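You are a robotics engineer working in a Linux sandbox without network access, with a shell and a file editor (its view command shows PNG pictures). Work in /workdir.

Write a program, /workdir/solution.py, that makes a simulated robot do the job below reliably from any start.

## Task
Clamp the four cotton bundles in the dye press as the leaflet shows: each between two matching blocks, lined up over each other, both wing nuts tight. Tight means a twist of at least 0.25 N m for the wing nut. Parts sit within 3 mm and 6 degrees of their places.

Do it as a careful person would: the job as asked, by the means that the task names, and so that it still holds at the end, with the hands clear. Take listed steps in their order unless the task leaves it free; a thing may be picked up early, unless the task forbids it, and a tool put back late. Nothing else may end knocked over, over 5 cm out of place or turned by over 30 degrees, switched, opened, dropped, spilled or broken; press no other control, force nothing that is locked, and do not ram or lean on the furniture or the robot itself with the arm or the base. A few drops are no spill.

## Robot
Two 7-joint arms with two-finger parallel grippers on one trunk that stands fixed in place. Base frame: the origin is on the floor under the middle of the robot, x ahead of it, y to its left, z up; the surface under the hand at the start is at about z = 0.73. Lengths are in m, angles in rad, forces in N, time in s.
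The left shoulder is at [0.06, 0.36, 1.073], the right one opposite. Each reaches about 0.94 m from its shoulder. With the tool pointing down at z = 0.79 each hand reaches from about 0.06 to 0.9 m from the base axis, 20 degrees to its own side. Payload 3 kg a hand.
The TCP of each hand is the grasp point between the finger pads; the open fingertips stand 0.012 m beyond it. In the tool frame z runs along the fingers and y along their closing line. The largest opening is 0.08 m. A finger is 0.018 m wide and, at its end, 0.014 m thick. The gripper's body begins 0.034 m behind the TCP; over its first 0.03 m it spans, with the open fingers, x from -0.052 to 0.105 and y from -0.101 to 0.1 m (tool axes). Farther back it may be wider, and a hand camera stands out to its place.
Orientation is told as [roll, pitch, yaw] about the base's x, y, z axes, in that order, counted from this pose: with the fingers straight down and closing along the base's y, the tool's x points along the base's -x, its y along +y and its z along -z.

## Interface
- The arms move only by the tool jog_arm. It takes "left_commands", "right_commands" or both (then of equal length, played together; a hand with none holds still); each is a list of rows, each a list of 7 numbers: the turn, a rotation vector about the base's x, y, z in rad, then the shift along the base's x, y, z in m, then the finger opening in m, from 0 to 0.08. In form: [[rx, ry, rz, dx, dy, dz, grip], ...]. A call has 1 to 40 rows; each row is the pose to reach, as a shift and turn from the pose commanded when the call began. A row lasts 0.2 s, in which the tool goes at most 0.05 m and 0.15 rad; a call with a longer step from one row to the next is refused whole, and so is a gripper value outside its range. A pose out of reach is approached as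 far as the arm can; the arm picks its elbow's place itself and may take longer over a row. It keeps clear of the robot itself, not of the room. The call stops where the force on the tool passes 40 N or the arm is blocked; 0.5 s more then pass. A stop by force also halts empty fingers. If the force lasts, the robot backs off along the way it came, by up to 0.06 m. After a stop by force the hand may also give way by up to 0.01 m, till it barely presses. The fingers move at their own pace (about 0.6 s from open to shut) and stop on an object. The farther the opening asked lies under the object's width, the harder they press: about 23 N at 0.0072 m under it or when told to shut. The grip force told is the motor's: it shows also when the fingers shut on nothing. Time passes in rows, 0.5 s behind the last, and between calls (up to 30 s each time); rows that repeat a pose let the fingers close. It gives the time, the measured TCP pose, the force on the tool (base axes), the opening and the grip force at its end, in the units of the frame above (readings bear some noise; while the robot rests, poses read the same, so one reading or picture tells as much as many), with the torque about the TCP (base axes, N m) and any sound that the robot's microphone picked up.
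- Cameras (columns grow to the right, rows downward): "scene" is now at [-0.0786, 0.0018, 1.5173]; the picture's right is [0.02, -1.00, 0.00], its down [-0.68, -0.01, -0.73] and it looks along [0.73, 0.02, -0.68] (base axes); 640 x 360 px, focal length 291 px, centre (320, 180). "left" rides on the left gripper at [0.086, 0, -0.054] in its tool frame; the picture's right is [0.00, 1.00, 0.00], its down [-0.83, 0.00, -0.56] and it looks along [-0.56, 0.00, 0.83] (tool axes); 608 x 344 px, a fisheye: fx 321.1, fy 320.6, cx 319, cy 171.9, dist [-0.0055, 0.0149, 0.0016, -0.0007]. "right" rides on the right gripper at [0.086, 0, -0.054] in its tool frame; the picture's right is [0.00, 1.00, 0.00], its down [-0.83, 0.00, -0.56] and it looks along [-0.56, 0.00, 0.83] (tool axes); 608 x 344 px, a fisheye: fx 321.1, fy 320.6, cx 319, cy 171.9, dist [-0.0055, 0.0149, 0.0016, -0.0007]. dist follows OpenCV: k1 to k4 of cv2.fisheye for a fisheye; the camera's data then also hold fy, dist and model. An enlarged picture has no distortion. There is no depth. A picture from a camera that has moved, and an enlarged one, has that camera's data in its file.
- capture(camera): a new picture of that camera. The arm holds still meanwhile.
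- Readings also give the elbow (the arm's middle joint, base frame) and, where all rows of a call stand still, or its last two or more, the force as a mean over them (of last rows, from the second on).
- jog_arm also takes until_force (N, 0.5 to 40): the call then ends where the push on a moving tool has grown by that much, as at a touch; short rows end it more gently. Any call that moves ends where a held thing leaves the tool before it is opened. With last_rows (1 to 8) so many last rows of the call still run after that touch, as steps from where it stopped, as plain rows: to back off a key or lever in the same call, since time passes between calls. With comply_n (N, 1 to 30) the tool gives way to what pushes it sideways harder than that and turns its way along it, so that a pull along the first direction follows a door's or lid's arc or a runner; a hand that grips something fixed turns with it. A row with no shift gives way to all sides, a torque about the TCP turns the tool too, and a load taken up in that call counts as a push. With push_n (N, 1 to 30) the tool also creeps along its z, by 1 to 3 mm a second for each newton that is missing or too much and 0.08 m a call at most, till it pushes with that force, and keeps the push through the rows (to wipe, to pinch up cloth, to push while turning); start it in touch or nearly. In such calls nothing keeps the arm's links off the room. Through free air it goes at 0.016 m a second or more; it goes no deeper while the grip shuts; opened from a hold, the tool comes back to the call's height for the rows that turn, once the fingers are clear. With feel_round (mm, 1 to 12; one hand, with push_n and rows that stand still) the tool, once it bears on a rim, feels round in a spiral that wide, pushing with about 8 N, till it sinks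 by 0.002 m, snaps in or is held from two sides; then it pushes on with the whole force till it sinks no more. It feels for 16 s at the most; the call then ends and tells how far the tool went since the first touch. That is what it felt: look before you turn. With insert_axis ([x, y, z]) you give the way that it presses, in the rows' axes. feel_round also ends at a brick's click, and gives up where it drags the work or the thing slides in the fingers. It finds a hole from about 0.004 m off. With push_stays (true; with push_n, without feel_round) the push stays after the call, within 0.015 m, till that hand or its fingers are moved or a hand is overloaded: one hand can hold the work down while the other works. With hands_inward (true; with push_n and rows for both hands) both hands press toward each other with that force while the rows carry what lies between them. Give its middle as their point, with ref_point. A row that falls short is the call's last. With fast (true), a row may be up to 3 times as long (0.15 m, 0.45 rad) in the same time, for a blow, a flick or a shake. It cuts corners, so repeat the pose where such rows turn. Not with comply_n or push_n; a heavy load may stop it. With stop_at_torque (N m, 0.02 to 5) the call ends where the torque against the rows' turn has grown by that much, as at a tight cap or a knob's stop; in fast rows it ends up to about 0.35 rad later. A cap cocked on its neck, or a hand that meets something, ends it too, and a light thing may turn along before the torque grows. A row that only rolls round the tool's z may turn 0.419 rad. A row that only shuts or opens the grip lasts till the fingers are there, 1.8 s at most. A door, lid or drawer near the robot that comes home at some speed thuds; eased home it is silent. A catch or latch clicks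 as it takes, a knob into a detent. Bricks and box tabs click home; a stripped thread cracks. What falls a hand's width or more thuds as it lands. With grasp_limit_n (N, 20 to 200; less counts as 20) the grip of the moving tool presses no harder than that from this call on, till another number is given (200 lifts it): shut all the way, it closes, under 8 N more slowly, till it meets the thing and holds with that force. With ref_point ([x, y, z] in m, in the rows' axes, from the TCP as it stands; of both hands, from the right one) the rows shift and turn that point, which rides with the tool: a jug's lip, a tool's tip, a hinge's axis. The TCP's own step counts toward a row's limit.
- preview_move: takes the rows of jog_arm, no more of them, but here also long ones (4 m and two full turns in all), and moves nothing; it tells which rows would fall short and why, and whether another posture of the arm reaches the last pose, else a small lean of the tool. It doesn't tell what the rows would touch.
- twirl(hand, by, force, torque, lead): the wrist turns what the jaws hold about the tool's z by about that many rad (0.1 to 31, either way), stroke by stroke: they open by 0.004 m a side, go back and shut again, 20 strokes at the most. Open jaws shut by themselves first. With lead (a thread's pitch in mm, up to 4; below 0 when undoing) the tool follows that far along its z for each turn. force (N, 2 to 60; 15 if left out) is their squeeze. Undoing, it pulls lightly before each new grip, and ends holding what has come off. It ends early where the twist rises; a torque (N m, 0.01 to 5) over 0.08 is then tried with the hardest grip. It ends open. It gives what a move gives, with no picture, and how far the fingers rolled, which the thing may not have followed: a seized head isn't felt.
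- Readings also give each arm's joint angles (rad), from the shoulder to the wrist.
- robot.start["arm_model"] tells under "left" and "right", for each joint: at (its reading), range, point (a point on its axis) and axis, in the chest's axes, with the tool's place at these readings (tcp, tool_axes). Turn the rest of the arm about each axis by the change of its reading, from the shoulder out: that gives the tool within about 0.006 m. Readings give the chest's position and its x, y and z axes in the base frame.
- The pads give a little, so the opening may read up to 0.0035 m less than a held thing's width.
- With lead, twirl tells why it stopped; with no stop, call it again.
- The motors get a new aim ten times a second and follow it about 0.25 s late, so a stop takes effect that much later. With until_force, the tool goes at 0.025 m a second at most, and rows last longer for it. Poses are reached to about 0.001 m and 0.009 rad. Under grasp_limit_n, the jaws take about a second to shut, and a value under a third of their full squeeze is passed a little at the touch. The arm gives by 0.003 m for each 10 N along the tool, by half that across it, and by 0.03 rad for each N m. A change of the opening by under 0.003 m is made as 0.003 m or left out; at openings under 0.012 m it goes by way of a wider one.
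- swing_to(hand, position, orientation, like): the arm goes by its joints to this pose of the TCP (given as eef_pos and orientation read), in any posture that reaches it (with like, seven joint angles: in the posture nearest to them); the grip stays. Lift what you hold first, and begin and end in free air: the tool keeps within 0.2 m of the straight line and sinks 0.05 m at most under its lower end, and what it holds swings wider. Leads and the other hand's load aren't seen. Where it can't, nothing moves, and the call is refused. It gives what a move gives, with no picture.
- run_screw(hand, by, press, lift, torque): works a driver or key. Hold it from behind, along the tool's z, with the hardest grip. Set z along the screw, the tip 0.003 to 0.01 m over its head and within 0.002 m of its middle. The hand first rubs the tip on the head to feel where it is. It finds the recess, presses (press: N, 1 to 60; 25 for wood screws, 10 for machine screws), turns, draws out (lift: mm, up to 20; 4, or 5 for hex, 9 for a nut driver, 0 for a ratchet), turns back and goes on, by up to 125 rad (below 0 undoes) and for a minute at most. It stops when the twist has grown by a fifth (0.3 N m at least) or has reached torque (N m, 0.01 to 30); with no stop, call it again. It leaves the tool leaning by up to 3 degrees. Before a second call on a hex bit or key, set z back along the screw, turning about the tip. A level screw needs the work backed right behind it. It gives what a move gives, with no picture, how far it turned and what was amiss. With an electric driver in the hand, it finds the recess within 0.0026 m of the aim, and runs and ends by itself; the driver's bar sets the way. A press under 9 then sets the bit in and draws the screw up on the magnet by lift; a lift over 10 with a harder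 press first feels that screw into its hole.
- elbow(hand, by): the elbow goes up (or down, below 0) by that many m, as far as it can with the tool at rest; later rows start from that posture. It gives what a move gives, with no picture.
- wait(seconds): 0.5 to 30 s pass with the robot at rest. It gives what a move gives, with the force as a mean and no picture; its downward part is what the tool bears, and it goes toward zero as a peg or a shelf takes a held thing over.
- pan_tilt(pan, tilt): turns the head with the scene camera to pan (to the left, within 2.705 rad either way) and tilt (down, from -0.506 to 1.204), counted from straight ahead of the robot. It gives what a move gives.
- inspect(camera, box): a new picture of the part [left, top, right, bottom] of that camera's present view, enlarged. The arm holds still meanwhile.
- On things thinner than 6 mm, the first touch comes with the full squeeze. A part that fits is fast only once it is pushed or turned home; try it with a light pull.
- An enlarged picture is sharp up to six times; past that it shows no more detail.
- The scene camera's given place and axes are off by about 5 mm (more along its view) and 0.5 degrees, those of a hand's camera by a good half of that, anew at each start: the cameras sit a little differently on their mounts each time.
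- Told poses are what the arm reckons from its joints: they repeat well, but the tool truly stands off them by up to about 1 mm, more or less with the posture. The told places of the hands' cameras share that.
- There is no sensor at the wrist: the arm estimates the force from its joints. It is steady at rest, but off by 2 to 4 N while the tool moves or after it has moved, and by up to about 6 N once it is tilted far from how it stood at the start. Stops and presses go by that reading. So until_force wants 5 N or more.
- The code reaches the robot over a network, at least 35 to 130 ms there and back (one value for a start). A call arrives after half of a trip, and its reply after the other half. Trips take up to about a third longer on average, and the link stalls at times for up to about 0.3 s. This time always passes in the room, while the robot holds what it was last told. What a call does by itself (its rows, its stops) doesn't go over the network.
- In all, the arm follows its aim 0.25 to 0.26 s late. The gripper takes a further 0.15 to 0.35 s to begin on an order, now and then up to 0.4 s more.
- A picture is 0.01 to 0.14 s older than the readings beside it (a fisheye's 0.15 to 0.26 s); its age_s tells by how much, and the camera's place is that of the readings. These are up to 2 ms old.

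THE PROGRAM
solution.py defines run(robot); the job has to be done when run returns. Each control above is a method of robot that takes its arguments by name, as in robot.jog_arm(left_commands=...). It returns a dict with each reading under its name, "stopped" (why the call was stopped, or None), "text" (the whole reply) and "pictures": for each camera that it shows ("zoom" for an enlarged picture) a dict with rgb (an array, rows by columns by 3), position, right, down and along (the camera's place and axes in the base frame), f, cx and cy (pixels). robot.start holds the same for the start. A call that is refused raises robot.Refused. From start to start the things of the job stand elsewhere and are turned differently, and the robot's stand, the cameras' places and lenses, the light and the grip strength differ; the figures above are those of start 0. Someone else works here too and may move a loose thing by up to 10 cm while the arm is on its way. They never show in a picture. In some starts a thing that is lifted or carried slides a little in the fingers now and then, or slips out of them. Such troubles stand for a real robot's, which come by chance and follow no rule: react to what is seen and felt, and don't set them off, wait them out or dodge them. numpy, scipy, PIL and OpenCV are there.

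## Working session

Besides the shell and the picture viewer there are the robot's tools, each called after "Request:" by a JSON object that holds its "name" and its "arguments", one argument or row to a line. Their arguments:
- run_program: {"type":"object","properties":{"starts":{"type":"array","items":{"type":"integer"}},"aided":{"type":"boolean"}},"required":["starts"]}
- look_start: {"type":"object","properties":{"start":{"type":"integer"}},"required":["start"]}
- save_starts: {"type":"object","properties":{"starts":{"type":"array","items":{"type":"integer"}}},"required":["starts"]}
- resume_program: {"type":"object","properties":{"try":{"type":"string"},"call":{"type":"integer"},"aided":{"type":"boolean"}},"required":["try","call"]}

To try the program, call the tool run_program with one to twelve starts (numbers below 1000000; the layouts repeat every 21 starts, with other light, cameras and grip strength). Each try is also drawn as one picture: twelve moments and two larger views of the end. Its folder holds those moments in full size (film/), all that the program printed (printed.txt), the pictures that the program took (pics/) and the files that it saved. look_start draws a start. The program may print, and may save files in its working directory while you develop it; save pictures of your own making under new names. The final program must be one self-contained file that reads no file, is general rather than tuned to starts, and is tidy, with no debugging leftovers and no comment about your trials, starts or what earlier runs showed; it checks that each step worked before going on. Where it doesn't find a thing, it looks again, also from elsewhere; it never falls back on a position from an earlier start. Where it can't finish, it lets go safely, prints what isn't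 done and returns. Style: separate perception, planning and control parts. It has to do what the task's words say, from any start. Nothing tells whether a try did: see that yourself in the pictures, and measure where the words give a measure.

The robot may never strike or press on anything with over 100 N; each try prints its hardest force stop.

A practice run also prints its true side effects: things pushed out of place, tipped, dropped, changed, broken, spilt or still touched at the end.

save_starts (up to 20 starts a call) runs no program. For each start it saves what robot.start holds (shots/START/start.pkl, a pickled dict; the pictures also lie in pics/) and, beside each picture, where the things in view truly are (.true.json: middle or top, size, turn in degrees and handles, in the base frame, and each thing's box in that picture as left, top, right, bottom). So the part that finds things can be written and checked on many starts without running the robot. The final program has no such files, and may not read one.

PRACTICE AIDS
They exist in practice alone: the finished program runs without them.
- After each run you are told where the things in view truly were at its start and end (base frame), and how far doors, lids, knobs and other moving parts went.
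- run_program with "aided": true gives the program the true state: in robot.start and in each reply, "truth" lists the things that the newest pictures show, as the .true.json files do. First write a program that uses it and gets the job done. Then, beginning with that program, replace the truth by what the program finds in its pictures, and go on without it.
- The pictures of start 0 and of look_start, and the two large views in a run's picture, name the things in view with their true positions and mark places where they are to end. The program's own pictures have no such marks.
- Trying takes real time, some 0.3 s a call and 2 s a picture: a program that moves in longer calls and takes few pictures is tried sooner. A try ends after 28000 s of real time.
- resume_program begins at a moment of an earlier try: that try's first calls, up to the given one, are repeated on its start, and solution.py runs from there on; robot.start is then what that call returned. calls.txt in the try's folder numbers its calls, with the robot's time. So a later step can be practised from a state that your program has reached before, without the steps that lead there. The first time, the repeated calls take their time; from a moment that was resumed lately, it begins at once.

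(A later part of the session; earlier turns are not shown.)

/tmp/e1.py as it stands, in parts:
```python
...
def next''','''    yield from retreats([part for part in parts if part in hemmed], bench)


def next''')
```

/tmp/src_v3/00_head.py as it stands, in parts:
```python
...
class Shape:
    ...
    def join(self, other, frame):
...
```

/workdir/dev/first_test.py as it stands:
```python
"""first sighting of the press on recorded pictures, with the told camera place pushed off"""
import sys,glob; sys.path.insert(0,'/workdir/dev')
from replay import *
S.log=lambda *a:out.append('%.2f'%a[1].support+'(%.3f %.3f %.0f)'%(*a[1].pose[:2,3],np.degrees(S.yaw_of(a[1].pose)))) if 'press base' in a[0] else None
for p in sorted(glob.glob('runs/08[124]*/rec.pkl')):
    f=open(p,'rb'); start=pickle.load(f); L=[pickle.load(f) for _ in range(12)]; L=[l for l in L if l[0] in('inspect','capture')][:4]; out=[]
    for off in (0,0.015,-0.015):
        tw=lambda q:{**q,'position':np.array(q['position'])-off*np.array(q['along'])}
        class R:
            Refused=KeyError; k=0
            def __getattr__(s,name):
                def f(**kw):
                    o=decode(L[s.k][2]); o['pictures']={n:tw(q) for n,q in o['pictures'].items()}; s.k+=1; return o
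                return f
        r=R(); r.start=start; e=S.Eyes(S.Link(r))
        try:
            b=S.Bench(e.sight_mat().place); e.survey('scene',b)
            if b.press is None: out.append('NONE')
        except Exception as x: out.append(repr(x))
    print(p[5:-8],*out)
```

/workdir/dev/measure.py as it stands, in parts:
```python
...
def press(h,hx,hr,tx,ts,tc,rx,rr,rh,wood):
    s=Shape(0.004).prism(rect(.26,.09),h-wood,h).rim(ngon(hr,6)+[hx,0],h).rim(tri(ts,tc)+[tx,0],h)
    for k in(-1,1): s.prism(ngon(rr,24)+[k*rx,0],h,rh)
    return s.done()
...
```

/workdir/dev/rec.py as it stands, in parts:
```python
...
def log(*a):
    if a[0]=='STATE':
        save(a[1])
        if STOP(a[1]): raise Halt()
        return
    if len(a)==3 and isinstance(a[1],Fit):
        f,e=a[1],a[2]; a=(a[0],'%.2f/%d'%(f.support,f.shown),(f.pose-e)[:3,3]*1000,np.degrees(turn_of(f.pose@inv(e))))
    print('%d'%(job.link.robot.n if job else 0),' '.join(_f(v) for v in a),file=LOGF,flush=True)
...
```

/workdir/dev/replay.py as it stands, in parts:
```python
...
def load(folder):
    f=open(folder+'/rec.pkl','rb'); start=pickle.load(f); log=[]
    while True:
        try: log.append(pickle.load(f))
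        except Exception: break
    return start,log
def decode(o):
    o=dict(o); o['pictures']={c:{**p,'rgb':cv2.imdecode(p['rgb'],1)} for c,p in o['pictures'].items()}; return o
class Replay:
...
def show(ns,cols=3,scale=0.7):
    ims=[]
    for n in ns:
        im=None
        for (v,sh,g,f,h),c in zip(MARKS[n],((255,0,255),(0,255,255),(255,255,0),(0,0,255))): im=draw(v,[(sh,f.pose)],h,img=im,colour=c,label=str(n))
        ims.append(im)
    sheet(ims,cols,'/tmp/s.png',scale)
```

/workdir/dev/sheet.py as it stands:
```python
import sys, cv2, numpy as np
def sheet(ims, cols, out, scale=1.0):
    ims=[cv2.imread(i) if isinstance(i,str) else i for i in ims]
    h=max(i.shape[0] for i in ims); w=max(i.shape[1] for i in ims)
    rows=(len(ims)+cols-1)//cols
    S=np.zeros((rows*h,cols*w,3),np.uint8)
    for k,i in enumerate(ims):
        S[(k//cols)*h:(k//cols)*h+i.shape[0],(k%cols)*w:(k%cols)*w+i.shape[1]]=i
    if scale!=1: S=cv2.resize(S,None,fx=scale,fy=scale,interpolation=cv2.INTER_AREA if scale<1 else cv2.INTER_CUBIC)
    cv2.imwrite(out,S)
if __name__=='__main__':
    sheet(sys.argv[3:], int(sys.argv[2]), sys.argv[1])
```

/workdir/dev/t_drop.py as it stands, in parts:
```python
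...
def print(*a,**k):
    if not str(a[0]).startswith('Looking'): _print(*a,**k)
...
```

```bash
cd /workdir && sed -n 421,700p src/30_planning.py
```

```text
def ways_out(part, bench, keep_clear):
    """The straight ways on which a part can slide to open ground in reach; beside the mat they lead away from it."""
    spot, is_on_mat = with_z(part.middle[:2], MAT_Z + FINGER_TIP), part.bottom > MAT_Z - MAT_THICKNESS / 2
    for yaw in yaw_of(bench.press) + np.arange(24) * np.pi / 12:
        spots = spot + with_z(np.outer(np.arange(0, 0.3, 0.01), heading(yaw)), 0)
        gaps, off_mat = outline_gaps(spots, bench.base.footprint), past_mat(bench.mat, spots)
        past = off_mat if is_on_mat else box_gap(apply(inv(bench.mat), spots)[:, :2], WORK_SIZE / 2)
        is_open = np.all([gaps > OPEN_MAT] + [outline_gaps(spots, outline) > OPEN_MAT / 2 for outline in keep_clear], 0)
        end = 3 + np.argmax(is_open[3:])
        swept = hull(np.r_[part.footprint, part.footprint + (spots[end] - spot)[:2]])
        if (is_open[end] and gaps[:end].min() > min(gaps[0], part.kind.radius) - 0.001
                and past[end] < max(-0.04, past[0] + 0.003) and reaches(nearer_hand(spots[end]), spots[end])
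                and (is_on_mat or off_mat[end] > off_mat[0] + 0.02)
                and not in_the_way([swept], bench.without(part).loose, 0.003)):
            yield spots[end] - spot


def sweep_along(ways, part, tips_at, bench):
    """The first sweep, with the fingertips at that height, that meets a part most squarely; None if there is none."""
    everything, others = bench.surroundings(), bench.without(part).surroundings()
    upright = top_grips(0, 0.001, np.arange(4) * np.pi / 2)
    for aside, way in product(sorted(np.arange(-3, 4) * 0.005, key=abs), ways):
        frame = pose(with_z(part.middle[:2], tips_at - 0.001), np.arctan2(way[1], way[0]))
        back = apply(inv(frame), with_z(part.footprint, 0))[:, 0].min()
        for hand, push in product(HANDS, upright + leaning(upright)):
            path = [frame @ pose((back + x, aside, 0)) @ push.tool for x in np.arange(-0.022, norm(way), 0.015)]
            if (not bench.shuns(path[0]) and is_passable(hand, path[:1], everything)
                    and is_passable(hand, path, others)):
                return Sweep(part, hand, path)
    return None


def best_sweep(part, bench, keep_clear=()):
    """The shortest sweep to open ground of a small part that lies low, but stands out over the mat's level."""
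    return (part.kind not in PLANKS and part.bottom < MAT_Z + 0.004 < part.top
            and sweep_along(sorted(ways_out(part, bench, keep_clear), key=norm), part, MAT_Z + 0.001, bench))


def best_toppling(part, bench):
    """A short push, high on its hub, that tips a nut off its wings and onto its side."""
    yaws = np.arctan2(*part.pose[1::-1, 2]) + np.array([0, -0.35, 0.35, -0.7, 0.7])
    return is_on_wings(part) and sweep_along(with_z(-0.01 * heading(yaws), 0), part, part.bottom + 0.01, bench)


# ---- Walking the press into reach

@dataclass
class Stride:
    """One end of the press is lifted by its rod, pulled, swung about the other end and pulled again."""
    end: int
    first_pull: float
    yaw: float
    last_pull: float

    def poses(self, press):
        def pulled(frame, length):
            return [frame @ pose((self.end * way, 0, 0)) for way in np.linspace(0, length, 2 + int(length / 0.04))]

        path = pulled(press, self.first_pull)
        heel, swing = apply(path[-1], (-self.end * BASE_SIZE[0] / 2, 0, 0)), wrap(self.yaw - yaw_of(press))
        path += [swung(path[-1], heel, angle) for angle in np.linspace(0, swing, 2 + int(abs(swing) / 0.1))[1:]]
        return path + pulled(path[-1], self.last_pull)[1:]

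    def tool_path(self, press, stack):
        """The hand that can do it with the least lean, and its poses; None if neither can."""
        tops = [step.top for step in stack if step.kind in ON_RODS and self.end * step.pose[0, 3] >= 0]
        if max(tops, default=0) > ROD_TOP - 0.01:
            return None
        rod = apply(press, (self.end * ROD_X, 0, max([ROD_TOP - 0.028, *tops]) + 0.014))
        options = [(tilt_of(tool @ DOWN) + posture(hand, tool)[0], hand, tool)
                   for hand in HANDS for tool in outstretched(hand, rod, bearing(hand, rod))]
        places, shape = self.poses(press), press_shape(tuple(stack))
        for _, hand, tool in sorted(options, key=lambda option: option[0]):
            path = [place @ inv(press) @ tool for place in places]
            if (all(strain(hand, frame) < 0.4 for frame in path)
                    and all(clears_forearm(hand, frame, shape, place) for frame, place in zip(path, places))
                    and not (stack and hand_gap(inv(press) @ tool, ROD_OPENING, shape) < CLEARANCE)):
                return hand, path
        return None


@dataclass
class Walk:
    goal: np.ndarray
    strides: list
    swept: list
    blockers: list
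    cost: float


def walk_of(strides, bench):
    """The walk that the strides make; None if they are out of reach or swing the press off the mat."""
    paths = [[bench.press]]
    for stride in strides:
        paths.append(stride.poses(paths[-1][-1]))
    swept = [apply(frame, with_z(BASE.outline, 0))[:, :2] for path in paths for frame in path]
    overhang = past_mat(bench.mat, with_z(swept, 0))
    if overhang.max() > overhang[0].max(initial=0) + 0.01 or not all(
            stride.tool_path(path[-1], bench.stack) for stride, path in zip(strides, paths)):
        return None
    blockers = in_the_way(swept, bench.loose, 0.007)
    effort = sum(1 + 40 * part.kind.radius for part in blockers) + 4 * norm(np.diff(swept, axis=0), axis=2).max(1).sum()
    return Walk(paths[-1][-1], strides, swept, blockers, WALK_COST + effort)


def stride_pairs(press, goal):
    """The ways to bring the press to the goal in two strides."""
    length = BASE_SIZE[0]
    for end, overshoot in product((-1, 1), np.arange(0, 0.13, 0.02)):
        way = apply(inv(press) @ goal, (end * (length / 2 + overshoot), 0, 0)) * end + (length / 2, 0, 0)
        swing = np.arcsin(np.clip(way[1] / length, -1, 1))
        pull = way[0] - length * np.cos(swing)
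        if abs(way[1]) < length and pull > -0.003:
            yield [Stride(end, max(0, pull), yaw_of(press) + swing, 0), Stride(-end, 0, yaw_of(goal), overshoot)]


def awkwardness(press, bench):
    """How many parts would have to be passed from hand to hand with the press there; infinite if out of reach."""
    total = 0
    for step in bench.to_do:
        place = apply(press @ step.pose, UP * FINGER_TIP)
        putters = {hand for hand in HANDS if reaches(hand, place)}
        takers = {hand for hand in HANDS for part in bench.loose if part.kind is step.kind
                  and (SIDE[hand] * part.middle[1] > 0 or reaches(hand, part.middle))}
        if not putters or (takers and not putters & takers):
            total += 1 if putters and step.kind not in PLANKS else np.inf
    return total


def crowding(press, bench):
    """About how many parts would lie too near the press there to be gripped."""
    middles = apply(inv(press), np.reshape([part.middle for part in bench.loose], (-1, 3)))
    return np.clip(1 - box_gap(middles[:, :2], BASE_SIZE / 2) / 0.07, 0, 1).sum()


def stands(bench):
    """Poses on the mat at which the press would lie across before the robot."""
    goals = [pose((x, y, MAT_Z), yaw) for x, y, yaw in
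             grid(np.arange(0.6, 0.765, 0.01), np.arange(-0.06, 0.065, 0.015), (-np.pi / 2, np.pi / 2))]
    return [goal for goal in goals if past_mat(bench.mat, apply(goal, with_z(BASE.outline, 0))).max() < 0.005]


def best_walk(bench):
    """The walk that brings the press to where it saves the most work; None where it is best left."""
    best, least = None, awkwardness(bench.press, bench)
    if least <= WALK_COST:
        return None
    goals = stands(bench)
    costs = [10 * awkwardness(goal, bench) + crowding(goal, bench) + 5 * norm((goal - bench.press)[:3, 3])
             for goal in goals]
    for cost, goal in sorted(zip(costs, goals), key=lambda entry: entry[0])[:40]:
        for strides in stride_pairs(bench.press, goal) if cost + WALK_COST + 1 < least else ():
            walk = walk_of(strides, bench)
            if walk and cost + walk.cost < least:
                best, least = walk, cost + walk.cost
    return best if least < np.inf else best_approach(bench)


def single_strides(bench):
    return filter(None, (
        walk_of([Stride(end, pull, yaw_of(bench.press) + swing, pull)], bench)
        for end, pull, swing in product((-1, 1), np.arange(0.01, 0.075, 0.01), np.arange(-0.8, 0.9, 0.2))))


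def best_approach(bench):
    """Where two strides don't suffice: the single one that brings the farther rod nearest."""
    def remoteness(walk):
        rods = apply(walk.goal, [[x, 0, ROD_TOP] for x in (-ROD_X, ROD_X)])
        return max(norm(rod - shoulder(nearer_hand(rod))) for rod in rods) + 0.003 * walk.cost

    return min(single_strides(bench), key=remoteness, default=None)


def best_retreat(part, bench):
    """The least walk of the press after which a part that it hems in can be gripped; None if there is none."""
    def frees(goal):
        nearer = pose(0.008 * unit(with_z((part.pose - goal)[:2, 3], 0))) @ goal
        return (not bench.stack or awkwardness(goal, bench) < np.inf) and able_hands(part, bench, nearer)

    def double_strides():
        for goal in sorted(filter(frees, stands(bench)), key=lambda goal: norm(goal - bench.press))[:40]:
            yield from filter(None, (walk_of(strides, bench) for strides in stride_pairs(bench.press, goal)))

    out_of_the_way = at_height(bench.press, 0)
    if frees(bench.press) or not able_hands(part, bench, out_of_the_way):
        return None
    margin = min(0.007, part.gap(bench.base.footprint) - 0.001)
    return next((walk for walks in (single_strides(bench), double_strides())
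                 for walk in sorted(walks, key=lambda walk: walk.cost)
                 if not in_the_way(walk.swept, [part], margin) and frees(walk.goal)), None)


# ---- What to do next

def stowings(parts, bench, keep_clear=(), press=None):
    """Moves that get the parts out of the way, then those for the neighbours that hem them in, then pushes."""
    yield from (best_stowing(part, bench, keep_clear, press) for part in parts)
    for part in parts:
        near = in_the_way([part.footprint], bench.without(part).loose, 0.025)
        if near and best_stowing(part, bench.without(*near), keep_clear, press):
            room = polygon(part.kind.radius + 0.02, 12) + part.middle[:2]
            yield from (best_stowing(other, bench, [*keep_clear, room], press) for other in near)
    yield from (best_toppling(part, bench) or best_sweep(part, bench, keep_clear) for part in parts)


def draggings(parts, bench, keep_clear=(), press=None):
    for drag in filter(None, (best_drag(part, bench) for part in parts if part.kind in PLANKS)):
        yield from stowings(drag.blockers, bench, [*keep_clear, *drag.swept], press)
        yield None if drag.blockers else drag


def clearings(part, goals, bench):
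    """Moves that make room for passing a part from hand to hand."""
    others = bench.without(part).loose
    relay = best_relay(part, goals, bench.without(*others))
    if relay:
        room = polygon(part.kind.radius + 0.03, 12) + relay.put.pose[:2, 3]
        yield from stowings(in_the_way([room], others, 0.001), bench, [room])


def retreats(parts, bench):
    """Walks of the press away from the parts that it hems in, after the moves that make way for it."""
    for walk in filter(None, (best_retreat(part, bench) for part in parts)):
        yield from stowings(walk.blockers, bench, walk.swept, walk.goal)
        yield walk


def options(bench):
    """What could be done toward the leaflet's next step, the best first; None for what isn't possible."""
    step, strays = bench.to_do[0], in_the_way([bench.base.footprint], bench.loose, 1e-6)
    yield from stowings([part for part in strays if part.kind is not step.kind], bench)

    walk = best_walk(bench)
    later = replace(bench, press=walk.goal) if walk else bench
    cramped = [part for part in bench.loose if not stays_handy(part, later)]
    hemmed = [part for part in cramped  # the press is best moved while it is empty
              if not (bench.stack or part in strays or part.kind in PLANKS or able_hands(part, bench, later.press))]
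    if walk:
        yield from stowings(walk.blockers + cramped, bench, walk.swept, walk.goal)
        yield from draggings(walk.blockers, bench, walk.swept, walk.goal)
        yield from retreats(hemmed, bench)
        yield walk
    yield from stowings([part for part in cramped if part.kind is not step.kind], bench)
    yield from retreats(hemmed, bench)

    parts = [part for part in bench.loose if part.kind is step.kind]
    parts, goals = [part for part in parts if part in strays] or parts, goal_poses(step, bench.press)
    transfer = best_transfer(parts, goals, bench)
    yield transfer and replace(transfer, step=step)
    yield from (best_relay(part, goals, bench) for part in parts)
    yield from (best_righting(part, bench) for part in parts)
    yield from stowings([part for part in parts if part in cramped or 0.01 < tilt_of(part.pose) < 1.2], bench)
    yield from draggings(parts, bench)
    for part in parts:
        yield from clearings(part, goals, bench)
        yield best_sweep(part, bench)
    yield from retreats([part for part in parts if part in cramped and part not in strays], bench)


def next_action(bench):
    return next(filter(None, options(bench)), None)


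# ---- Turning the nuts

def screwed(nut, angle):
    """A nut's pose after that clockwise turn on its thread."""
    return moved(nut, (0, 0, -THREAD_PITCH * angle / (2 * np.pi), 0, 0, -angle))


def plan_stroke(hand, nut, angle=np.pi):
    """The tool pose on a nut's hub, and how much of the clockwise angle the wrist can turn from there."""
    hub = nut[:3, 3] + UP * (FINGER_TIP + 0.0035)
    middle, wanted = middle_yaw(hand, hub), np.clip(angle / 2, -1, 1)
    roll = wanted + wrap(yaw_of(nut) - HUB_FLAT - middle - wanted, np.pi)
    return tool_pose(hub, middle + roll), np.clip(angle, roll - 2.6, roll + 2.3)
```

```bash
cd /workdir && sed -n 60,354p src/10_parts.py
```

```text
def leaning(grips):
    """The same grips leant about their closing line, to reach farther or past an obstacle."""
    def leant(tool, lean):
        height = 0.0007 + FINGER_TIP * np.cos(lean) + FINGER_WIDTH / 2 * np.sin(abs(lean))
        return at_height(tool @ pose(turn=(0, lean, 0)) @ pose((0, 0, -0.007)), height)

    return [Grip(leant(grip.tool, lean), grip.width, False) for grip in grips for lean in (-0.38, 0.38, 0.58)]


def side_grips(width, spot, axis_height, yaws=(np.pi / 2, -np.pi / 2)):
    """Grips on a part that lies on its side, at that spot of its axis; at yaw 0 they close along it."""
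    return [Grip(pose(UP * spot) @ inv(ON_SIDE) @ grip.tool, width, False)
            for grip in top_grips(width, 0.0003 - axis_height, yaws)]


def on_edge(foot, lean, height):
    """The pose of a part that leans over the edge of its foot."""
    return pose((0, -foot, height), turn=(lean, 0, 0)) @ pose((0, foot, 0))


def is_on_side(frame):
    return abs(tilt_of(frame) - np.pi / 2) < 0.35


def is_on_wings(part):
    return part.kind is NUT and tilt_of(part.pose) > np.pi / 2 and not is_on_side(part.pose)


def unrolled(frame):
    """A part that lies on its side, turned till its x is level, and its axis too unless that dips much."""
    if not is_on_side(frame):
        return frame
    frame = frame @ pose(yaw=wrap(-np.arctan2(frame[2, 0], frame[2, 1]), np.pi))
    return frame @ pose(turn=(np.clip(frame[2, 2] / frame[2, 1], -0.1, 0.1), 0, 0))


def block_kind(name, outline, folds):
    low, high = outline[:, 1].min(), outline[:, 1].max()
    deep, shallow = (top_grips(high - low, tips_at, (0, np.pi)[:1 + folds % 2], aside=(high + low) / 2)
                     for tips_at in (0.002, POCKET_DEPTH + 0.0008))
    shape = Shape(0.002, fuzz=0.00025, is_round=folds > 6).prism(outline, 0, 0.014, rounding=0.0002)
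    return Kind(name, shape, outline, 0.014, folds, deep + shallow + leaning(deep))


def board_kind(name, height, pockets):
    outline = rectangle(0.26, 0.056)
    shape = Shape(0.003).prism(outline, 0, height)
    for rim in pockets + [polygon(0.0047, 12) + [x, 0] for x in (-ROD_X, ROD_X)]:
        shape.rim(rim, height)
    return Kind(name, shape, outline, height, 1 if pockets else 2, top_grips(0.056, 0.002, (0, np.pi), back=0.010))


def rod_shape(low, step, corners):
    """A rod from that height up to its chamfered tip."""
    shape = Shape(step, is_round=True).prism(polygon(ROD_RADIUS, corners), low, ROD_TOP - 0.0015, ends=False)
    return shape.rim(polygon(0.003, corners), ROD_TOP)


def base_kind():
    outline = rectangle(*BASE_SIZE)
    shape = Shape(0.003).prism(outline, 0.008, BASE_TOP - 0.0002).prism(outline, 0, 0.008, edges=False)
    shape.rim(polygon(0.024 + POCKET_PLAY / np.cos(np.pi / 6), 6) + [POCKET_X, 0], BASE_TOP)
    shape.rim(cut_triangle(0.0162 + POCKET_PLAY, 0.024 + POCKET_PLAY) - [POCKET_X, 0], BASE_TOP)
    for x in (-ROD_X, ROD_X):
        shape.join(rod_shape(BASE_TOP, 0.006, 12), pose((x, 0, 0)))
    return Kind("press base", shape, outline, BASE_TOP, 1, [])


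def washer_kind():
    outline = polygon(0.013, 40)
    shape = Shape(0.0015, is_round=True).prism(outline, 0, 0.008).rim(polygon(0.0045, 20), 0.008)
    grips = top_grips(0.026, 0.0006)
    grips += leaning(grips) + side_grips(0.026, 0.004, 0.01)
    lying = pose((0, 0.004, 0.013)) @ ON_SIDE
    return Kind("washer", shape, outline, 0.008, 24, grips, lying, on_edge(0.013, 0.9, 0.002))


def nut_kind():
    bore = polygon(0.0044, 12)
    shape = Shape(0.0015).prism(polygon(HUB_RADIUS, 28), 0, HUB_HEIGHT)
    shape.rim(bore, HUB_HEIGHT).rim(bore, 0, -UP)
    for yaw in (0, np.pi):
        shape.prism(WING, -0.0017, 0.0017, pose(yaw=yaw) @ ON_SIDE)
    outline = rectangle(2 * WING_TIP[0], 2 * HUB_RADIUS)
    grips = top_grips(2 * HUB_RADIUS, 0.001, (-HUB_FLAT, HUB_FLAT))
    grips += [replace(grip, is_firm=False) for grip in top_grips(2 * WING_TIP[0], 0.009, (np.pi / 2,))]
    grips += leaning(grips[:2]) + side_grips(2 * WING_TIP[0], WING_TIP[1] + 0.001, 0.0078)
    grips += side_grips(0.0145, 0.0075, 0.0078, (0, np.pi))
    lying = pose((0, HUB_HEIGHT, 0.0078)) @ ON_SIDE
    return Kind("wing nut", shape, outline, WING[:, 1].max(), 2, grips, lying, on_edge(HUB_RADIUS, 0.57, 0.008))


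def bundle_kind():
    outline = rectangle(0.056, 0.056)
    shape = Shape(0.002, fuzz=0.0005).prism(outline, 0, 0.019, rounding=0.0003, taper=0.0011)
    grips = top_grips(0.056, 0.004)
    return Kind("cotton bundle", shape, outline, 0.019, 4, grips + leaning(grips))


TRIANGLE = block_kind("triangle block", cut_triangle(0.0162, 0.024), 3)
HEXAGON = block_kind("hexagon block", polygon(0.024, 6), 6)
SQUARE = block_kind("square block", rectangle(0.038, 0.038), 4)
ROUND = block_kind("round block", polygon(0.021, 48), 24)
BLOCKS = (TRIANGLE, HEXAGON, SQUARE, ROUND)
BOARD = board_kind("middle board", 0.012, [rectangle(*[0.038 + 2 * POCKET_PLAY] * 2) + [POCKET_X, 0],
                                           polygon(0.021 + POCKET_PLAY, 40) - [POCKET_X, 0]])
BAR = board_kind("clamp bar", 0.014, [])
BASE, BUNDLE, WASHER, NUT = base_kind(), bundle_kind(), washer_kind(), nut_kind()
MAT = Shape(0.01).prism(rectangle(*MAT_SIZE), -MAT_THICKNESS, 0, edges=False).rim(rectangle(*MAT_SIZE), 0)
ROD_TIP = rod_shape(ROD_TOP - 0.011, 0.0007, 28)
TABLE = Shape(0).box((-1, 1), (-1, 1), (-0.1, -MAT_THICKNESS))
BACKDROP = joined([(Shape(0).box((0, 1), (-1, 1), (0, 1)), pose((0.2, 0, 0), turn=(0, 0.35, 0)))])  # the leaflet's room
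PLANKS = (BOARD, BAR)
ON_RODS = (BOARD, BAR, WASHER, NUT)


@dataclass(eq=False)
class Part:
    kind: Kind
    pose: np.ndarray

    @property
    def body(self):
        return self.kind.shape, self.pose

    @property
    def middle(self):
        return apply(self.pose, UP * self.kind.height / 2)

    @property
    def bottom(self):
        return apply(self.pose, self.kind.shape.points)[:, 2].min()

    @property
    def top(self):
        return apply(self.pose, self.kind.shape.points)[:, 2].max()

    @property
    def footprint(self):
        return hull(apply(self.pose, np.concatenate(self.kind.shape.corners)))

    def gap(self, outline):
        return outline_gaps(apply(self.pose, self.kind.shape.points[::3]), outline).min()


@dataclass(eq=False)
class Load(Part):
    """A part in the fingers. Its pose, and the pose that the camera made of it, are in the tool's frame."""
    seeming: np.ndarray = None
    taken_at: np.ndarray = None  # the tool's pose when it gripped the part

    def tool_for(self, goal, height):
        """The tool pose that brings the part that high over the goal."""
        return raised(goal @ inv(self.pose), height)


def leaflet():
    """The parts in the leaflet's order, each with its place in the frame of the press base."""
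    steps, z = [], BASE_TOP
    for blocks, cover in (((TRIANGLE, HEXAGON), BOARD), ((ROUND, SQUARE), BAR)):
        z -= POCKET_DEPTH
        for pair in (blocks, (BUNDLE, BUNDLE), blocks):
            steps += [Part(kind, pose((x, 0, z))) for kind, x in zip(pair, (-POCKET_X, POCKET_X))]
            z += pair[0].height
        steps.append(Part(cover, pose((0, 0, z))))
        z += cover.height
    for kind in (WASHER, NUT):
        steps += [Part(kind, pose((x, 0, z))) for x in (-ROD_X, ROD_X)]
        z += kind.height
    return steps


STEPS = leaflet()


def past_mat(mat, points):
    """How far points lie beyond the edge of the mat; below 0 on it."""
    return box_gap(apply(inv(mat), points)[..., :2], MAT_SIZE / 2)


@cache
def press_shape(steps):
    return joined([(BASE.shape, EYE)] + [step.body for step in steps])


@dataclass
class Bench:
    """What is known of the things on the table."""
    mat: np.ndarray = None
    press: np.ndarray = None
    stack: list = field(default_factory=list)  # the steps that are done
    loose: list = field(default_factory=list)
    clamping: list = field(default_factory=list)  # the nuts that have been turned till they resisted
    snags: list = field(default_factory=list)  # tool poses that an arm failed to get to

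    @property
    def to_do(self):
        return [step for step in STEPS if step not in self.stack]

    @property
    def missing(self):
        """How many parts of each kind are neither in the press nor known to lie about."""
        if self.press is None:
            return Counter([BASE])
        return Counter(step.kind for step in self.to_do) - Counter(part.kind for part in self.loose)

    @property
    def tops(self):
        """The steps that are done and that no later one covers."""
        def covers(upper, lower):
            way = (upper.pose - lower.pose)[:3, 3]
            return way[2] > 0 and abs(way[0]) < max(upper.kind.radius, lower.kind.radius)

        return [step for step in self.stack if not any(covers(other, step) for other in self.stack)]

    @property
    def base(self):
        return Part(BASE, self.press)

    @property
    def press_body(self):
        return press_shape(tuple(self.stack)), self.press

    @property
    def stray_bodies(self):
        """The bodies of the loose parts that lie on the press."""
        return [part.body for part in self.loose if part.middle[2] > MAT_Z + BASE_TOP]

    def placed(self, step):
        return Part(step.kind, self.press @ step.pose)

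    def add(self, part):
        if part.kind is BASE:
            self.press = part.pose
        elif all(norm(part.middle - other.middle) > 0.015 for other in self.loose + list(map(self.placed, self.stack))):
            self.loose.append(part)

    def shuns(self, tool):
        """Whether an arm has failed more than once to get to that pose or over it."""
        return sum(norm(at_height(tool, 0) - at_height(snag, 0)) < 0.05 for snag in self.snags) > 1

    def without(self, *parts):
        return replace(self, loose=[part for part in self.loose if part not in parts],
                       stack=[step for step in self.stack if step not in parts])

    def bodies(self):
        return [self.press_body] + [part.body for part in self.loose] if self.press is not None else []

    def surroundings(self):
        return joined([(shape, self.mat) for shape in (TABLE, MAT, BACKDROP)] + self.bodies())


def finger_boxes(opening):
    """Limits along the tool's x, y and z of boxes that enclose the fingers."""
    sections = (((-0.009, 0.009), (0, 0.0148), (-0.006, FINGER_TIP)),
                ((-0.010, 0.010), (0.007, 0.021), (-0.016, -0.006)),
                ((-0.011, 0.011), (0.007, 0.027), (-0.036, -0.016)))
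    return [(x, side * (opening / 2 + np.array(y)), z) for side in (-1, 1) for x, y, z in sections]


HAND_BOXES = (((-0.023, 0.023), (-0.102, 0.102), (-0.064, -0.034)),   # palm
              ((-0.033, 0.033), (-0.104, 0.104), (-0.105, -0.064)),   # gripper body
              ((-0.054, -0.023), (-0.040, 0.040), (-0.105, -0.034)),  # bracket
              ((0.068, 0.105), (-0.020, 0.020), (-0.100, -0.034)),    # camera
              ((0.020, 0.080), (-0.012, 0.012), (-0.110, -0.062)),    # camera arm
              ((-0.048, 0.090), (-0.050, 0.050), (-0.165, -0.105)),   # flange
              ((-0.060, 0.130), (-0.130, 0.130), (-0.270, -0.165)))   # wrist
HAND_POINTS = np.concatenate([grid(*(np.linspace(*limits, 7) for limits in box))
                              for box in [*finger_boxes(0), *HAND_BOXES]])


def hand_shape(opening):
    """The parts of the hand that hide things from a camera."""
    shape = Shape(0.001)
    for limits in finger_boxes(opening) + list(HAND_BOXES[:3]):
        shape.box(*limits)
    return shape


def pad_shape(opening):
    """The edges of the finger pads that show in the hand's own camera."""
    shape = Shape(0.001)
    front = [[0.00875, 0.003, 0.0102], [0.00875, 0.0095, 0.0102], [0.00875, 0.0095, -0.00545],
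             [0.00875, 0.003, -0.00545]]
    top = [[0.00875, 0.0081, -0.0058], [-0.0076, 0.0079, -0.006], [-0.0076, 0.003, -0.006]]
    for side in (-1, 1):
        for line in (front, top):
            corners = (np.array(line) + [0, opening / 2, 0]) * [1, side, 1]
            for start, end in zip(corners, corners[1:]):
                shape.edge(start, end, [unit(CAMERA_AT)] * 2)
    return shape
```

```bash
cd /workdir && cat > dev/slipstat.py <<'E'
import sys,glob,re; sys.path.insert(0,'/workdir/dev')
from replay import *
for p in sorted(glob.glob('runs/0[3-8]*/log.txt')):
    f=p[:-8]
    if f[5:8]>='084' or 'left the tool' not in open(p).read(): continue
    try: start,L=load(f)
    except Exception: continue
    acts=[(int(l.split()[0]),' '.join(l.split()[2:6])) for l in open(p) if ' ACTION' in l]
    for i,(n,k,o) in enumerate(L):
        if isinstance(o,dict) and 'left the tool' in str(o.get('stopped')):
            h='left' if 'left_commands' in k else 'right'; j=i
            while L[j][0]!='jog_arm' or L[j][1].get(h+'_commands',[[0]*7])[-1][6]==0: j-=1
            g=j+1
            while L[g+1][0]!='jog_arm': g+=1
            # first reply whose width shows it gone
            e=next(m for m in range(g,i+1) if m==i or L[m][2].get(h+'_grip_width',1)<L[g][2][h+'_grip_width']-0.003)
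            d=np.array(L[e][2][h+'_eef_pos'])-L[g][2][h+'_eef_pos']
            print(f[5:],[a for m,a in acts if m<=i][-1],'| dt %.1f dxy %.0f dz %.0f z %.3f'%(L[e][2]['time_s']-L[g][2]['time_s'],np.linalg.norm(d[:2])*1000,d[2]*1000,L[e][2][h+'_eef_pos'][2]))
E
python3 dev/slipstat.py
```

```text
Traceback (most recent call last):
  File "/workdir/dev/slipstat.py", line 16, in <module>
    e=next(m for m in range(g,i+1) if m==i or L[m][2].get(h+'_grip_width',1)<L[g][2][h+'_grip_width']-0.003)
  File "/workdir/dev/slipstat.py", line 16, in <genexpr>
    e=next(m for m in range(g,i+1) if m==i or L[m][2].get(h+'_grip_width',1)<L[g][2][h+'_grip_width']-0.003)
                                                                             ~~~~~~~^^^^^^^^^^^^^^^^^
KeyError: 'left_grip_width'
```

```bash
cd /workdir && python3 - <<'E'
s=open('dev/slipstat.py').read()
s=s.replace("""    acts=[""","""    rd=dict(start); L2=[]
    for n,k,o in L:
        rd['stopped']=None
        if isinstance(o,dict): rd.update(o)
        L2.append((n,k,dict(rd)))
    L=L2
    acts=[""")
s=s.replace("""            while L[g+1][0]!='jog_arm': g+=1""","""            while g<i and L[g+1][0]!='jog_arm': g+=1""")
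open('dev/slipstat.py','w').write(s)
E
python3 dev/slipstat.py
```

```text
062_start42 MOUNT 14 washer left | dt 3.2 dxy 40 dz 175 z 0.926
062_start65 MOVE wing nut right | dt 5.1 dxy 44 dz 19 z 0.762
062_start67 MOUNT 15 washer right | dt 1.7 dxy 1 dz 39 z 0.790
062_start67 MOUNT 15 washer right | dt 3.0 dxy 4 dz 174 z 0.925
062_start72 MOUNT 14 washer left | dt 1.5 dxy 1 dz 40 z 0.792
062_start72 MOVE wing nut right | dt 3.3 dxy 5 dz 80 z 0.830
068_start93 MOUNT 0 triangle block | dt 3.5 dxy 69 dz 181 z 0.938
069_start105 MOVE washer right g0 | dt 1.4 dxy 1 dz 40 z 0.792
069_start106 MOUNT 1 hexagon block | dt 3.7 dxy 145 dz 181 z 0.938
069_start106 MOUNT 13 clamp bar | dt 1.6 dxy 1 dz 40 z 0.793
069_start114 MOUNT 6 middle board | dt 3.7 dxy 130 dz 175 z 0.928
069_start115 MOUNT 4 triangle block | dt 3.2 dxy 44 dz 134 z 0.888
070_start110 MOUNT 16 wing nut | dt 3.3 dxy 6 dz 174 z 0.925
070_start112 MOUNT 9 cotton bundle | dt 3.6 dxy 1 dz 183 z 0.938
070_start112 MOVE wing nut right | dt 5.5 dxy 6 dz 79 z 0.831
070_start117 MOVE wing nut right | dt 2.8 dxy 0 dz 100 z 0.852
070_start118 MOUNT 6 middle board | dt 3.1 dxy 0 dz 128 z 0.881
070_start118 MOUNT 8 square block | dt 3.1 dxy 0 dz 170 z 0.926
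073_start128 MOVE wing nut right | dt 3.4 dxy 99 dz 40 z 0.791
075_start150 MOUNT 2 cotton bundle | dt 3.3 dxy 7 dz 175 z 0.929
075_start150 MOUNT 3 cotton bundle | dt 1.5 dxy 1 dz 40 z 0.795
075_start150 MOUNT 7 round block | dt 1.8 dxy 0 dz 40 z 0.796
075_start153 MOVE washer right g0 | dt 3.1 dxy 143 dz 40 z 0.792
075_start153 MOUNT 10 cotton bundle | dt 10.4 dxy 74 dz 198 z 0.944
075_start156 MOUNT 6 middle board | dt 3.4 dxy 26 dz 175 z 0.928
075_start160 MOUNT 17 wing nut | dt 3.8 dxy 113 dz 184 z 0.928
081_start162 MOUNT 16 wing nut | dt 1.8 dxy 0 dz 40 z 0.793
081_start162 MOVE wing nut right | dt 6.8 dxy 9 dz 60 z 0.812
083_start1014 MOVE square block left | dt 3.5 dxy 145 dz 41 z 0.794
```

```bash
cd /workdir && cat > dev/story.sh <<'E'
#!/bin/bash
# story.sh folder [from-call] [lines]
grep -E 'DROP|TROUBLE|ACTION' $1/log.txt | grep -v 'injected' | awk -v n=${2:-0} '$1>=n' | cut -c1-135 | head -${3:-16}
E
chmod +x dev/story.sh; for s in 2023 2024 2029 2030; do echo == $s; n=$(grep DROP runs/084_start$s/log.txt | tail -1 | cut -d' ' -f1); dev/story.sh runs/084_start$s $((n-15)) 9; done; python3 - <<'E'
import sys; sys.path.insert(0,'/workdir/dev')
import cv2,glob,json
from sheet import sheet
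ims=[]
for s in (2023,2024,2029,2030,2016,2028):
    fs=sorted(glob.glob(f'/workdir/runs/084_start{s}/film/*')); print(s,[f.split('/')[-1] for f in fs[-3:]])
E
```

```text
== 2023
391 ACTION MOUNT 5 hexagon block left g0 (0.730 0.400 0.739 y-64 t0)->(0.733 -0.045 0.792 y-88 t0)
401 DROP hexagon block [730.0 267.0 927.0] in press [-270.0 4.0 189.0]
467 ACTION None
467 TROUBLE no way to get the hexagon block to its place 
539 ACTION MOUNT 5 hexagon block left g0 (0.731 0.230 0.739 y-69 t0)->(0.733 -0.045 0.793 y-88 t0)
542 TROUBLE the hexagon block isn't where it was expected 
608 ACTION MOUNT 5 hexagon block left g0 (0.731 0.230 0.739 y-69 t0)->(0.733 -0.045 0.793 y-88 t0)
611 TROUBLE the hexagon block isn't where it was expected 
679 ACTION None
== 2024
955 ACTION MOVE square block left g2 (0.619 0.018 0.739 y-37 t0)->(0.607 0.027 0.739 y-30 t0)
965 DROP square block [617.0 19.0 794.0] in press [-57.0 -99.0 55.0]
977 ACTION MOVE square block left g2 (0.619 0.018 0.739 y-37 t0)->(0.607 0.027 0.739 y-30 t0)
995 ACTION MOUNT 12 square block right g0 (0.606 0.027 0.739 y-29 t0)->(0.717 -0.079 0.847 y-89 t0)
1015 ACTION None
1015 TROUBLE no way to get the clamp bar to its place 
1077 ACTION None
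1077 TROUBLE no way to get the clamp bar to its place 
1138 ACTION None
== 2029
473 ACTION MOUNT 0 triangle block left g3 (0.785 0.156 0.739 y-119 t0)->(0.706 -0.004 0.760 y-92 t0)
484 DROP triangle block [711.0 -4.0 938.0] in press [-42.0 4.0 199.0]
548 ACTION None
548 TROUBLE no way to get the triangle block to its place 
617 ACTION None
617 TROUBLE no way to get the triangle block to its place 
685 ACTION None
685 TROUBLE no way to get the triangle block to its place 
754 ACTION None
== 2030
363 ACTION MOUNT 5 hexagon block left g0 (0.773 0.422 0.739 y-64 t0)->(0.723 -0.057 0.793 y-91 t0)
373 DROP hexagon block [728.0 -14.0 927.0] in press [-2.0 4.0 188.0]
440 ACTION None
440 TROUBLE no way to get the hexagon block to its place 
519 ACTION None
519 TROUBLE no way to get the hexagon block to its place 
591 ACTION None
591 TROUBLE no way to get the hexagon block to its place 
664 ACTION None
2023 ['09_1072s.png', '10_1255s.png', '11_1528s.png']
2024 ['09_1335s.png', '10_1644s.png', '11_2016s.png']
2029 ['09_1148s.png', '10_1417s.png', '11_1663s.png']
2030 ['09_1136s.png', '10_1336s.png', '11_1612s.png']
2016 ['09_986s.png', '10_1223s.png', '11_1361s.png']
2028 ['09_754s.png', '10_838s.png', '11_941s.png']
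```

```bash
cd /workdir && grep -E 'DROP|TROUBLE|ACTION' runs/084_start2024/log.txt | grep -n -i 'bar' | head -5 | cut -c1-160; grep 'clamp bar' runs/084_start2024/log.txt | head -5 | cut -c1-120; echo; dev/story.sh runs/084_start2029 150 22; cat > dev/lastscene.py <<'E'
"""lastscene.py folder... -> /tmp/s.png: the last wide scene zoom of each run"""
import sys; sys.path.insert(0,'/workdir/dev')
from replay import *
ims=[]
for f in sys.argv[1:]:
    f,_,n=f.partition('@'); start,L=load(f); L=L[:int(n)] if n else L
    o=[o for n,k,o in L if n=='inspect' and k['camera']=='scene' and k['box'][2]-k['box'][0]>250][-1]
    im=decode(o)['pictures']['zoom']['rgb'][:,:,::-1][70:290,60:580]; ims.append(cv2.resize(im,None,fx=1.4,fy=1.4,interpolation=cv2.INTER_CUBIC))
    cv2.putText(ims[-1],f[-4:],(4,16),0,0.55,(0,0,255),1)
sheet(ims,2,'/tmp/s.png',1)
E
python3 dev/lastscene.py runs/084_start{2023,2024,2029,2030,2016,2028}
```

```text
27:408 ACTION MOUNT 13 clamp bar right g0 (0.781 -0.337 0.739 y90 t0)->(0.717 -0.037 0.861 y90 t0)
28:423 DROP clamp bar [717.0 -30.0 928.0] in press [-7.0 -0.0 189.0]
54:1015 TROUBLE no way to get the clamp bar to its place 
56:1077 TROUBLE no way to get the clamp bar to its place 
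58:1138 TROUBLE no way to get the clamp bar to its place 
29 scene clamp bar 0.99/357 [781.3 -336.6 739.0] [-0.0 0.0 90.6]
408 ACTION MOUNT 13 clamp bar right g0 (0.781 -0.337 0.739 y90 t0)->(0.717 -0.037 0.861 y90 t0)
423 DROP clamp bar [717.0 -30.0 928.0] in press [-7.0 -0.0 189.0]
435 missing ['clamp bar']
439 missing ['clamp bar']

152 ACTION MOUNT 1 hexagon block left g1 (0.693 0.310 0.739 y-93 t0)->(0.703 -0.087 0.760 y-91 t0)
174 ACTION MOUNT 2 cotton bundle right g0 (0.697 -0.257 0.739 y85 t0)->(0.706 -0.004 0.774 y88 t0)
186 DROP cotton bundle [703.0 -89.0 931.0] in press [44.0 -0.0 191.0]
254 ACTION MOUNT 2 cotton bundle right g0 (0.792 -0.255 0.739 y93 t0)->(0.707 -0.004 0.774 y87 t0)
266 DROP cotton bundle [707.0 -5.0 864.0] in press [-41.0 -0.0 125.0]
396 ACTION MOUNT 0 triangle block left g3 (0.785 0.155 0.739 y-119 t0)->(0.706 -0.004 0.760 y-92 t0)
406 DROP triangle block [789.0 153.0 797.0] in press [-202.0 77.0 58.0]
473 ACTION MOUNT 0 triangle block left g3 (0.785 0.156 0.739 y-119 t0)->(0.706 -0.004 0.760 y-92 t0)
484 DROP triangle block [711.0 -4.0 938.0] in press [-42.0 4.0 199.0]
548 ACTION None
548 TROUBLE no way to get the triangle block to its place 
617 ACTION None
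617 TROUBLE no way to get the triangle block to its place 
685 ACTION None
685 TROUBLE no way to get the triangle block to its place 
754 ACTION None
754 TROUBLE no way to get the triangle block to its place 
822 ACTION MOUNT 0 triangle block right g3 (0.669 -0.000 0.765 y-145 t0)->(0.707 -0.004 0.760 y-92 t0)
829 TROUBLE the fingers met something beside the triangle block 
890 ACTION MOVE triangle block left g0 (0.668 -0.000 0.765 y93 t0)->(0.670 0.233 0.739 y90 t0)
896 TROUBLE the fingers met something beside the triangle block 
957 ACTION MOVE triangle block left g0 (0.668 -0.000 0.765 y94 t0)->(0.670 0.233 0.739 y90 t0)
```

View /tmp/s.png

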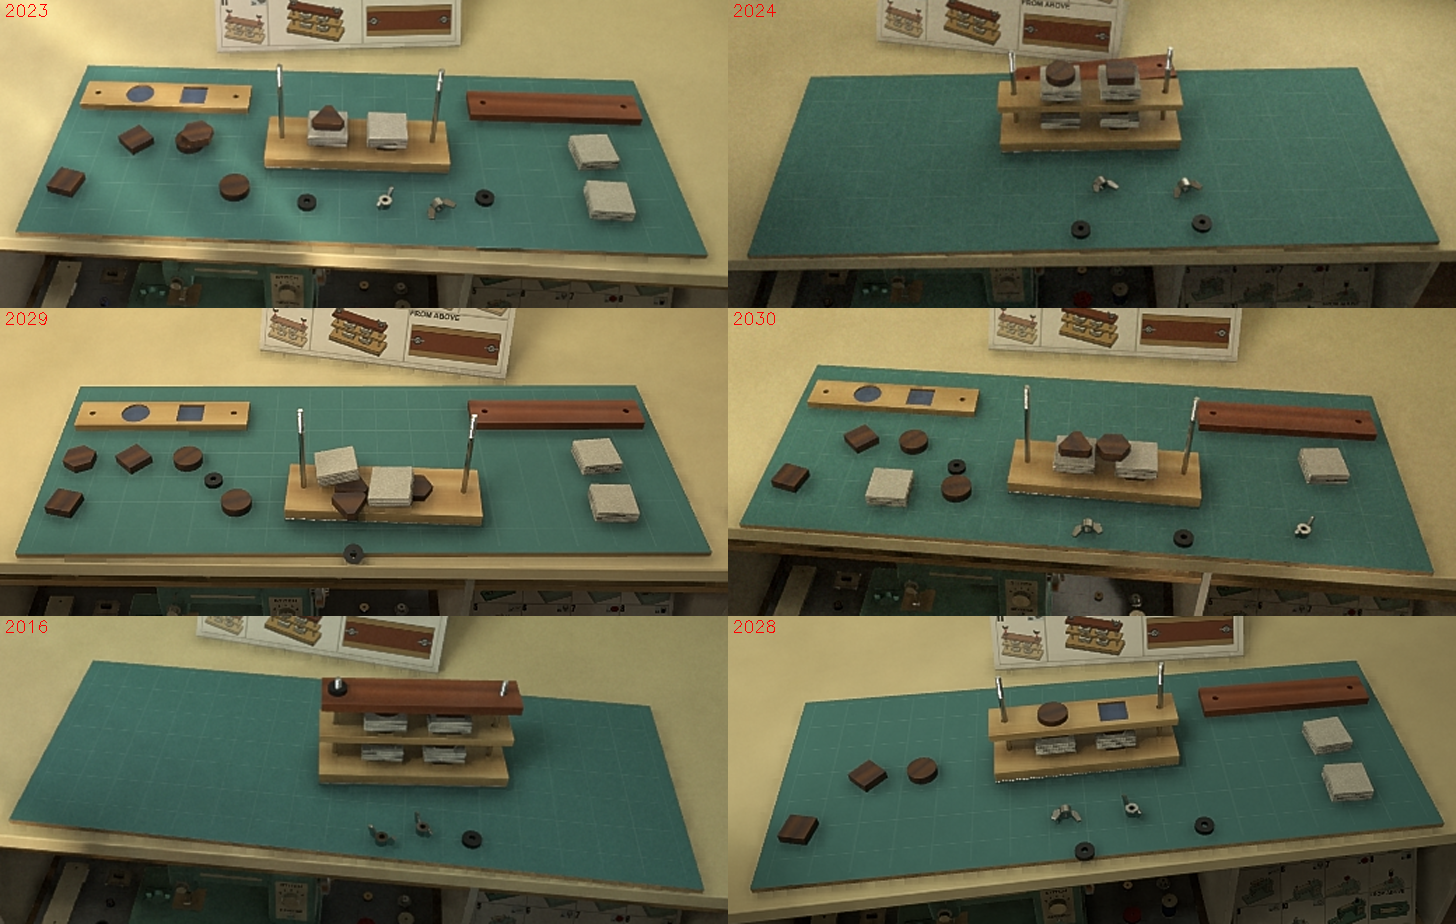

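```bash
cd /workdir
sed -n '/^class Shape/,/^def joined/p' src/00_head.py | sed -n '/def visible/,$p'; grep -c stray runs/084*/log.txt; grep -E 'clamp bar [01]' runs/084_start2024/log.txt | cut -c1-100; grep -E '(hexagon|round) block [01]' runs/084_start2023/log.txt | tail -n +5 | head -8| cut -c1-100; grep stray runs/084_start2030/log.txt | tail -8 | cut -c1-30 | tr '\n' ' '
```

```text
    def visible(self, eye):
        """Indices of the edge samples that show from the eye."""
        facing = (self.faces @ (eye - self.points)[:, :, None])[:, :, 0] > 0
        shown = np.flatnonzero(np.where(self.sharp, facing.any(1), facing[:, 0] != facing[:, 1]))
        return shown[~self.hides(self.points[shown], eye, -0.0002)]


def joined(bodies):
runs/084_start2016/log.txt:7
runs/084_start2017/log.txt:0
runs/084_start2019/log.txt:20
runs/084_start2020/log.txt:1
runs/084_start2021/log.txt:1
runs/084_start2023/log.txt:40
runs/084_start2024/log.txt:38
runs/084_start2027/log.txt:39
runs/084_start2028/log.txt:5
runs/084_start2029/log.txt:90
runs/084_start2030/log.txt:32
runs/084_start2031/log.txt:2
29 scene clamp bar 0.99/357 [781.3 -336.6 739.0] [-0.0 0.0 90.6]
863 right clamp bar 1.00/357 [845.1 -48.6 739.0] [-0.0 0.0 97.6]
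1170 right clamp bar 1.00/357 [845.2 -48.5 739.0] [0.0 0.0 97.5]
1202 right clamp bar 1.00/357 [845.3 -48.5 739.0] [0.0 0.0 97.5]
1236 right clamp bar 1.00/357 [845.1 -48.6 739.0] [-0.0 0.0 97.6]
267 scene hexagon block 1.00/86 [642.2 320.7 739.0] [0.0 0.0 26.4]
479 scene hexagon block 0.90/86 [749.7 234.6 739.0] [-0.0 -0.0 51.1]
481 scene round block 1.00/62 [644.6 164.3 739.0] [-0.0 0.0 0.0]
516 left hexagon block 0.96/50 [731.0 230.1 739.0] [0.0 0.0 50.4]
552 scene hexagon block 0.93/86 [749.6 234.8 739.0] [-0.0 -0.0 51.3]
585 left hexagon block 0.96/51 [730.9 230.1 739.0] [0.0 0.0 50.5]
621 scene hexagon block 0.92/86 [749.6 234.8 739.0] [-0.0 -0.0 51.2]
644 right hexagon block 0.76/62 [733.4 250.5 739.0] [0.0 0.0 -6.9]
777 stray 0.84/31 [0.0 0.0 0.0 786 stray 0.52/50 [0.0 0.0 0.0 798 stray 0.56/17 [0.0 0.0 0.0 807 stray 0.44/11 [0.0 0.0 0.0 849 stray 0.81/32 [0.0 0.0 0.0 858 stray 0.54/50 [0.0 0.0 0.0 870 stray 0.52/15 [0.0 0.0 0.0 879 stray 0.66/86 [0.0 0.0 0.0 
```

```bash
cd /workdir && sed -n '/^class Shape/,/def visible/p' src/00_head.py | grep -A22 -E 'def (gap|hides)' | head -50; grep -n -E '^def (levelled|swivelled|moved|grid|raised)' -A4 src/00_head.py | grep -v '^--' | cut -d- -f2- | head -30
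```

```text
    def gap(self, points):
        """A lower bound on how far the nearest of the points is from the body."""
        planes = np.concatenate(self.solids)
        firsts = np.cumsum([0] + [len(solid) for solid in self.solids[:-1]])
        return np.maximum.reduceat(planes[:, :3] @ points.T + planes[:, 3:], firsts).min()

    def hides(self, points, eye, margin):
        """Which points lie behind the body, grown by that much, as seen from the eye."""
        hidden = np.zeros(len(points), bool)
        for planes in self.solids:
            start = points @ planes[:, :3].T + planes[:, 3] - margin
            end = planes[:, :3] @ eye + planes[:, 3] - margin
            cross = start / np.where(start == end, 1e-12, start - end)
            enter = np.where(start > 0, np.where(end > 0, 2, cross), 0).max(1)
            leave = np.where((start <= 0) & (end > 0), cross, 1).min(1)
            hidden |= enter < leave
        return hidden

    def visible(self, eye):
46:def moved(frame, change):
    """The pose after a shift and a turn about its own origin, both in the outer axes."""
    result = pose(turn=change[3:6]) @ frame
    result[:3, 3] = frame[:3, 3] + change[:3]
    return result
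53:def swivelled(frame, angles):
    return [moved(frame, (0, 0, 0, 0, 0, angle)) for angle in angles]


def swung(frame, centre, angle):
62:def raised(frame, height):
    return pose(UP * height) @ frame


def at_height(frame, z):
82:def levelled(frame):
    return pose(frame[:3, 3], yaw_of(frame))


def wrap(angle, period=2 * np.pi):
128:def grid(*axes):
    return np.stack(np.meshgrid(*axes, indexing="ij"), -1).reshape(-1, len(axes))


def box_gap(points, half_sizes):
```

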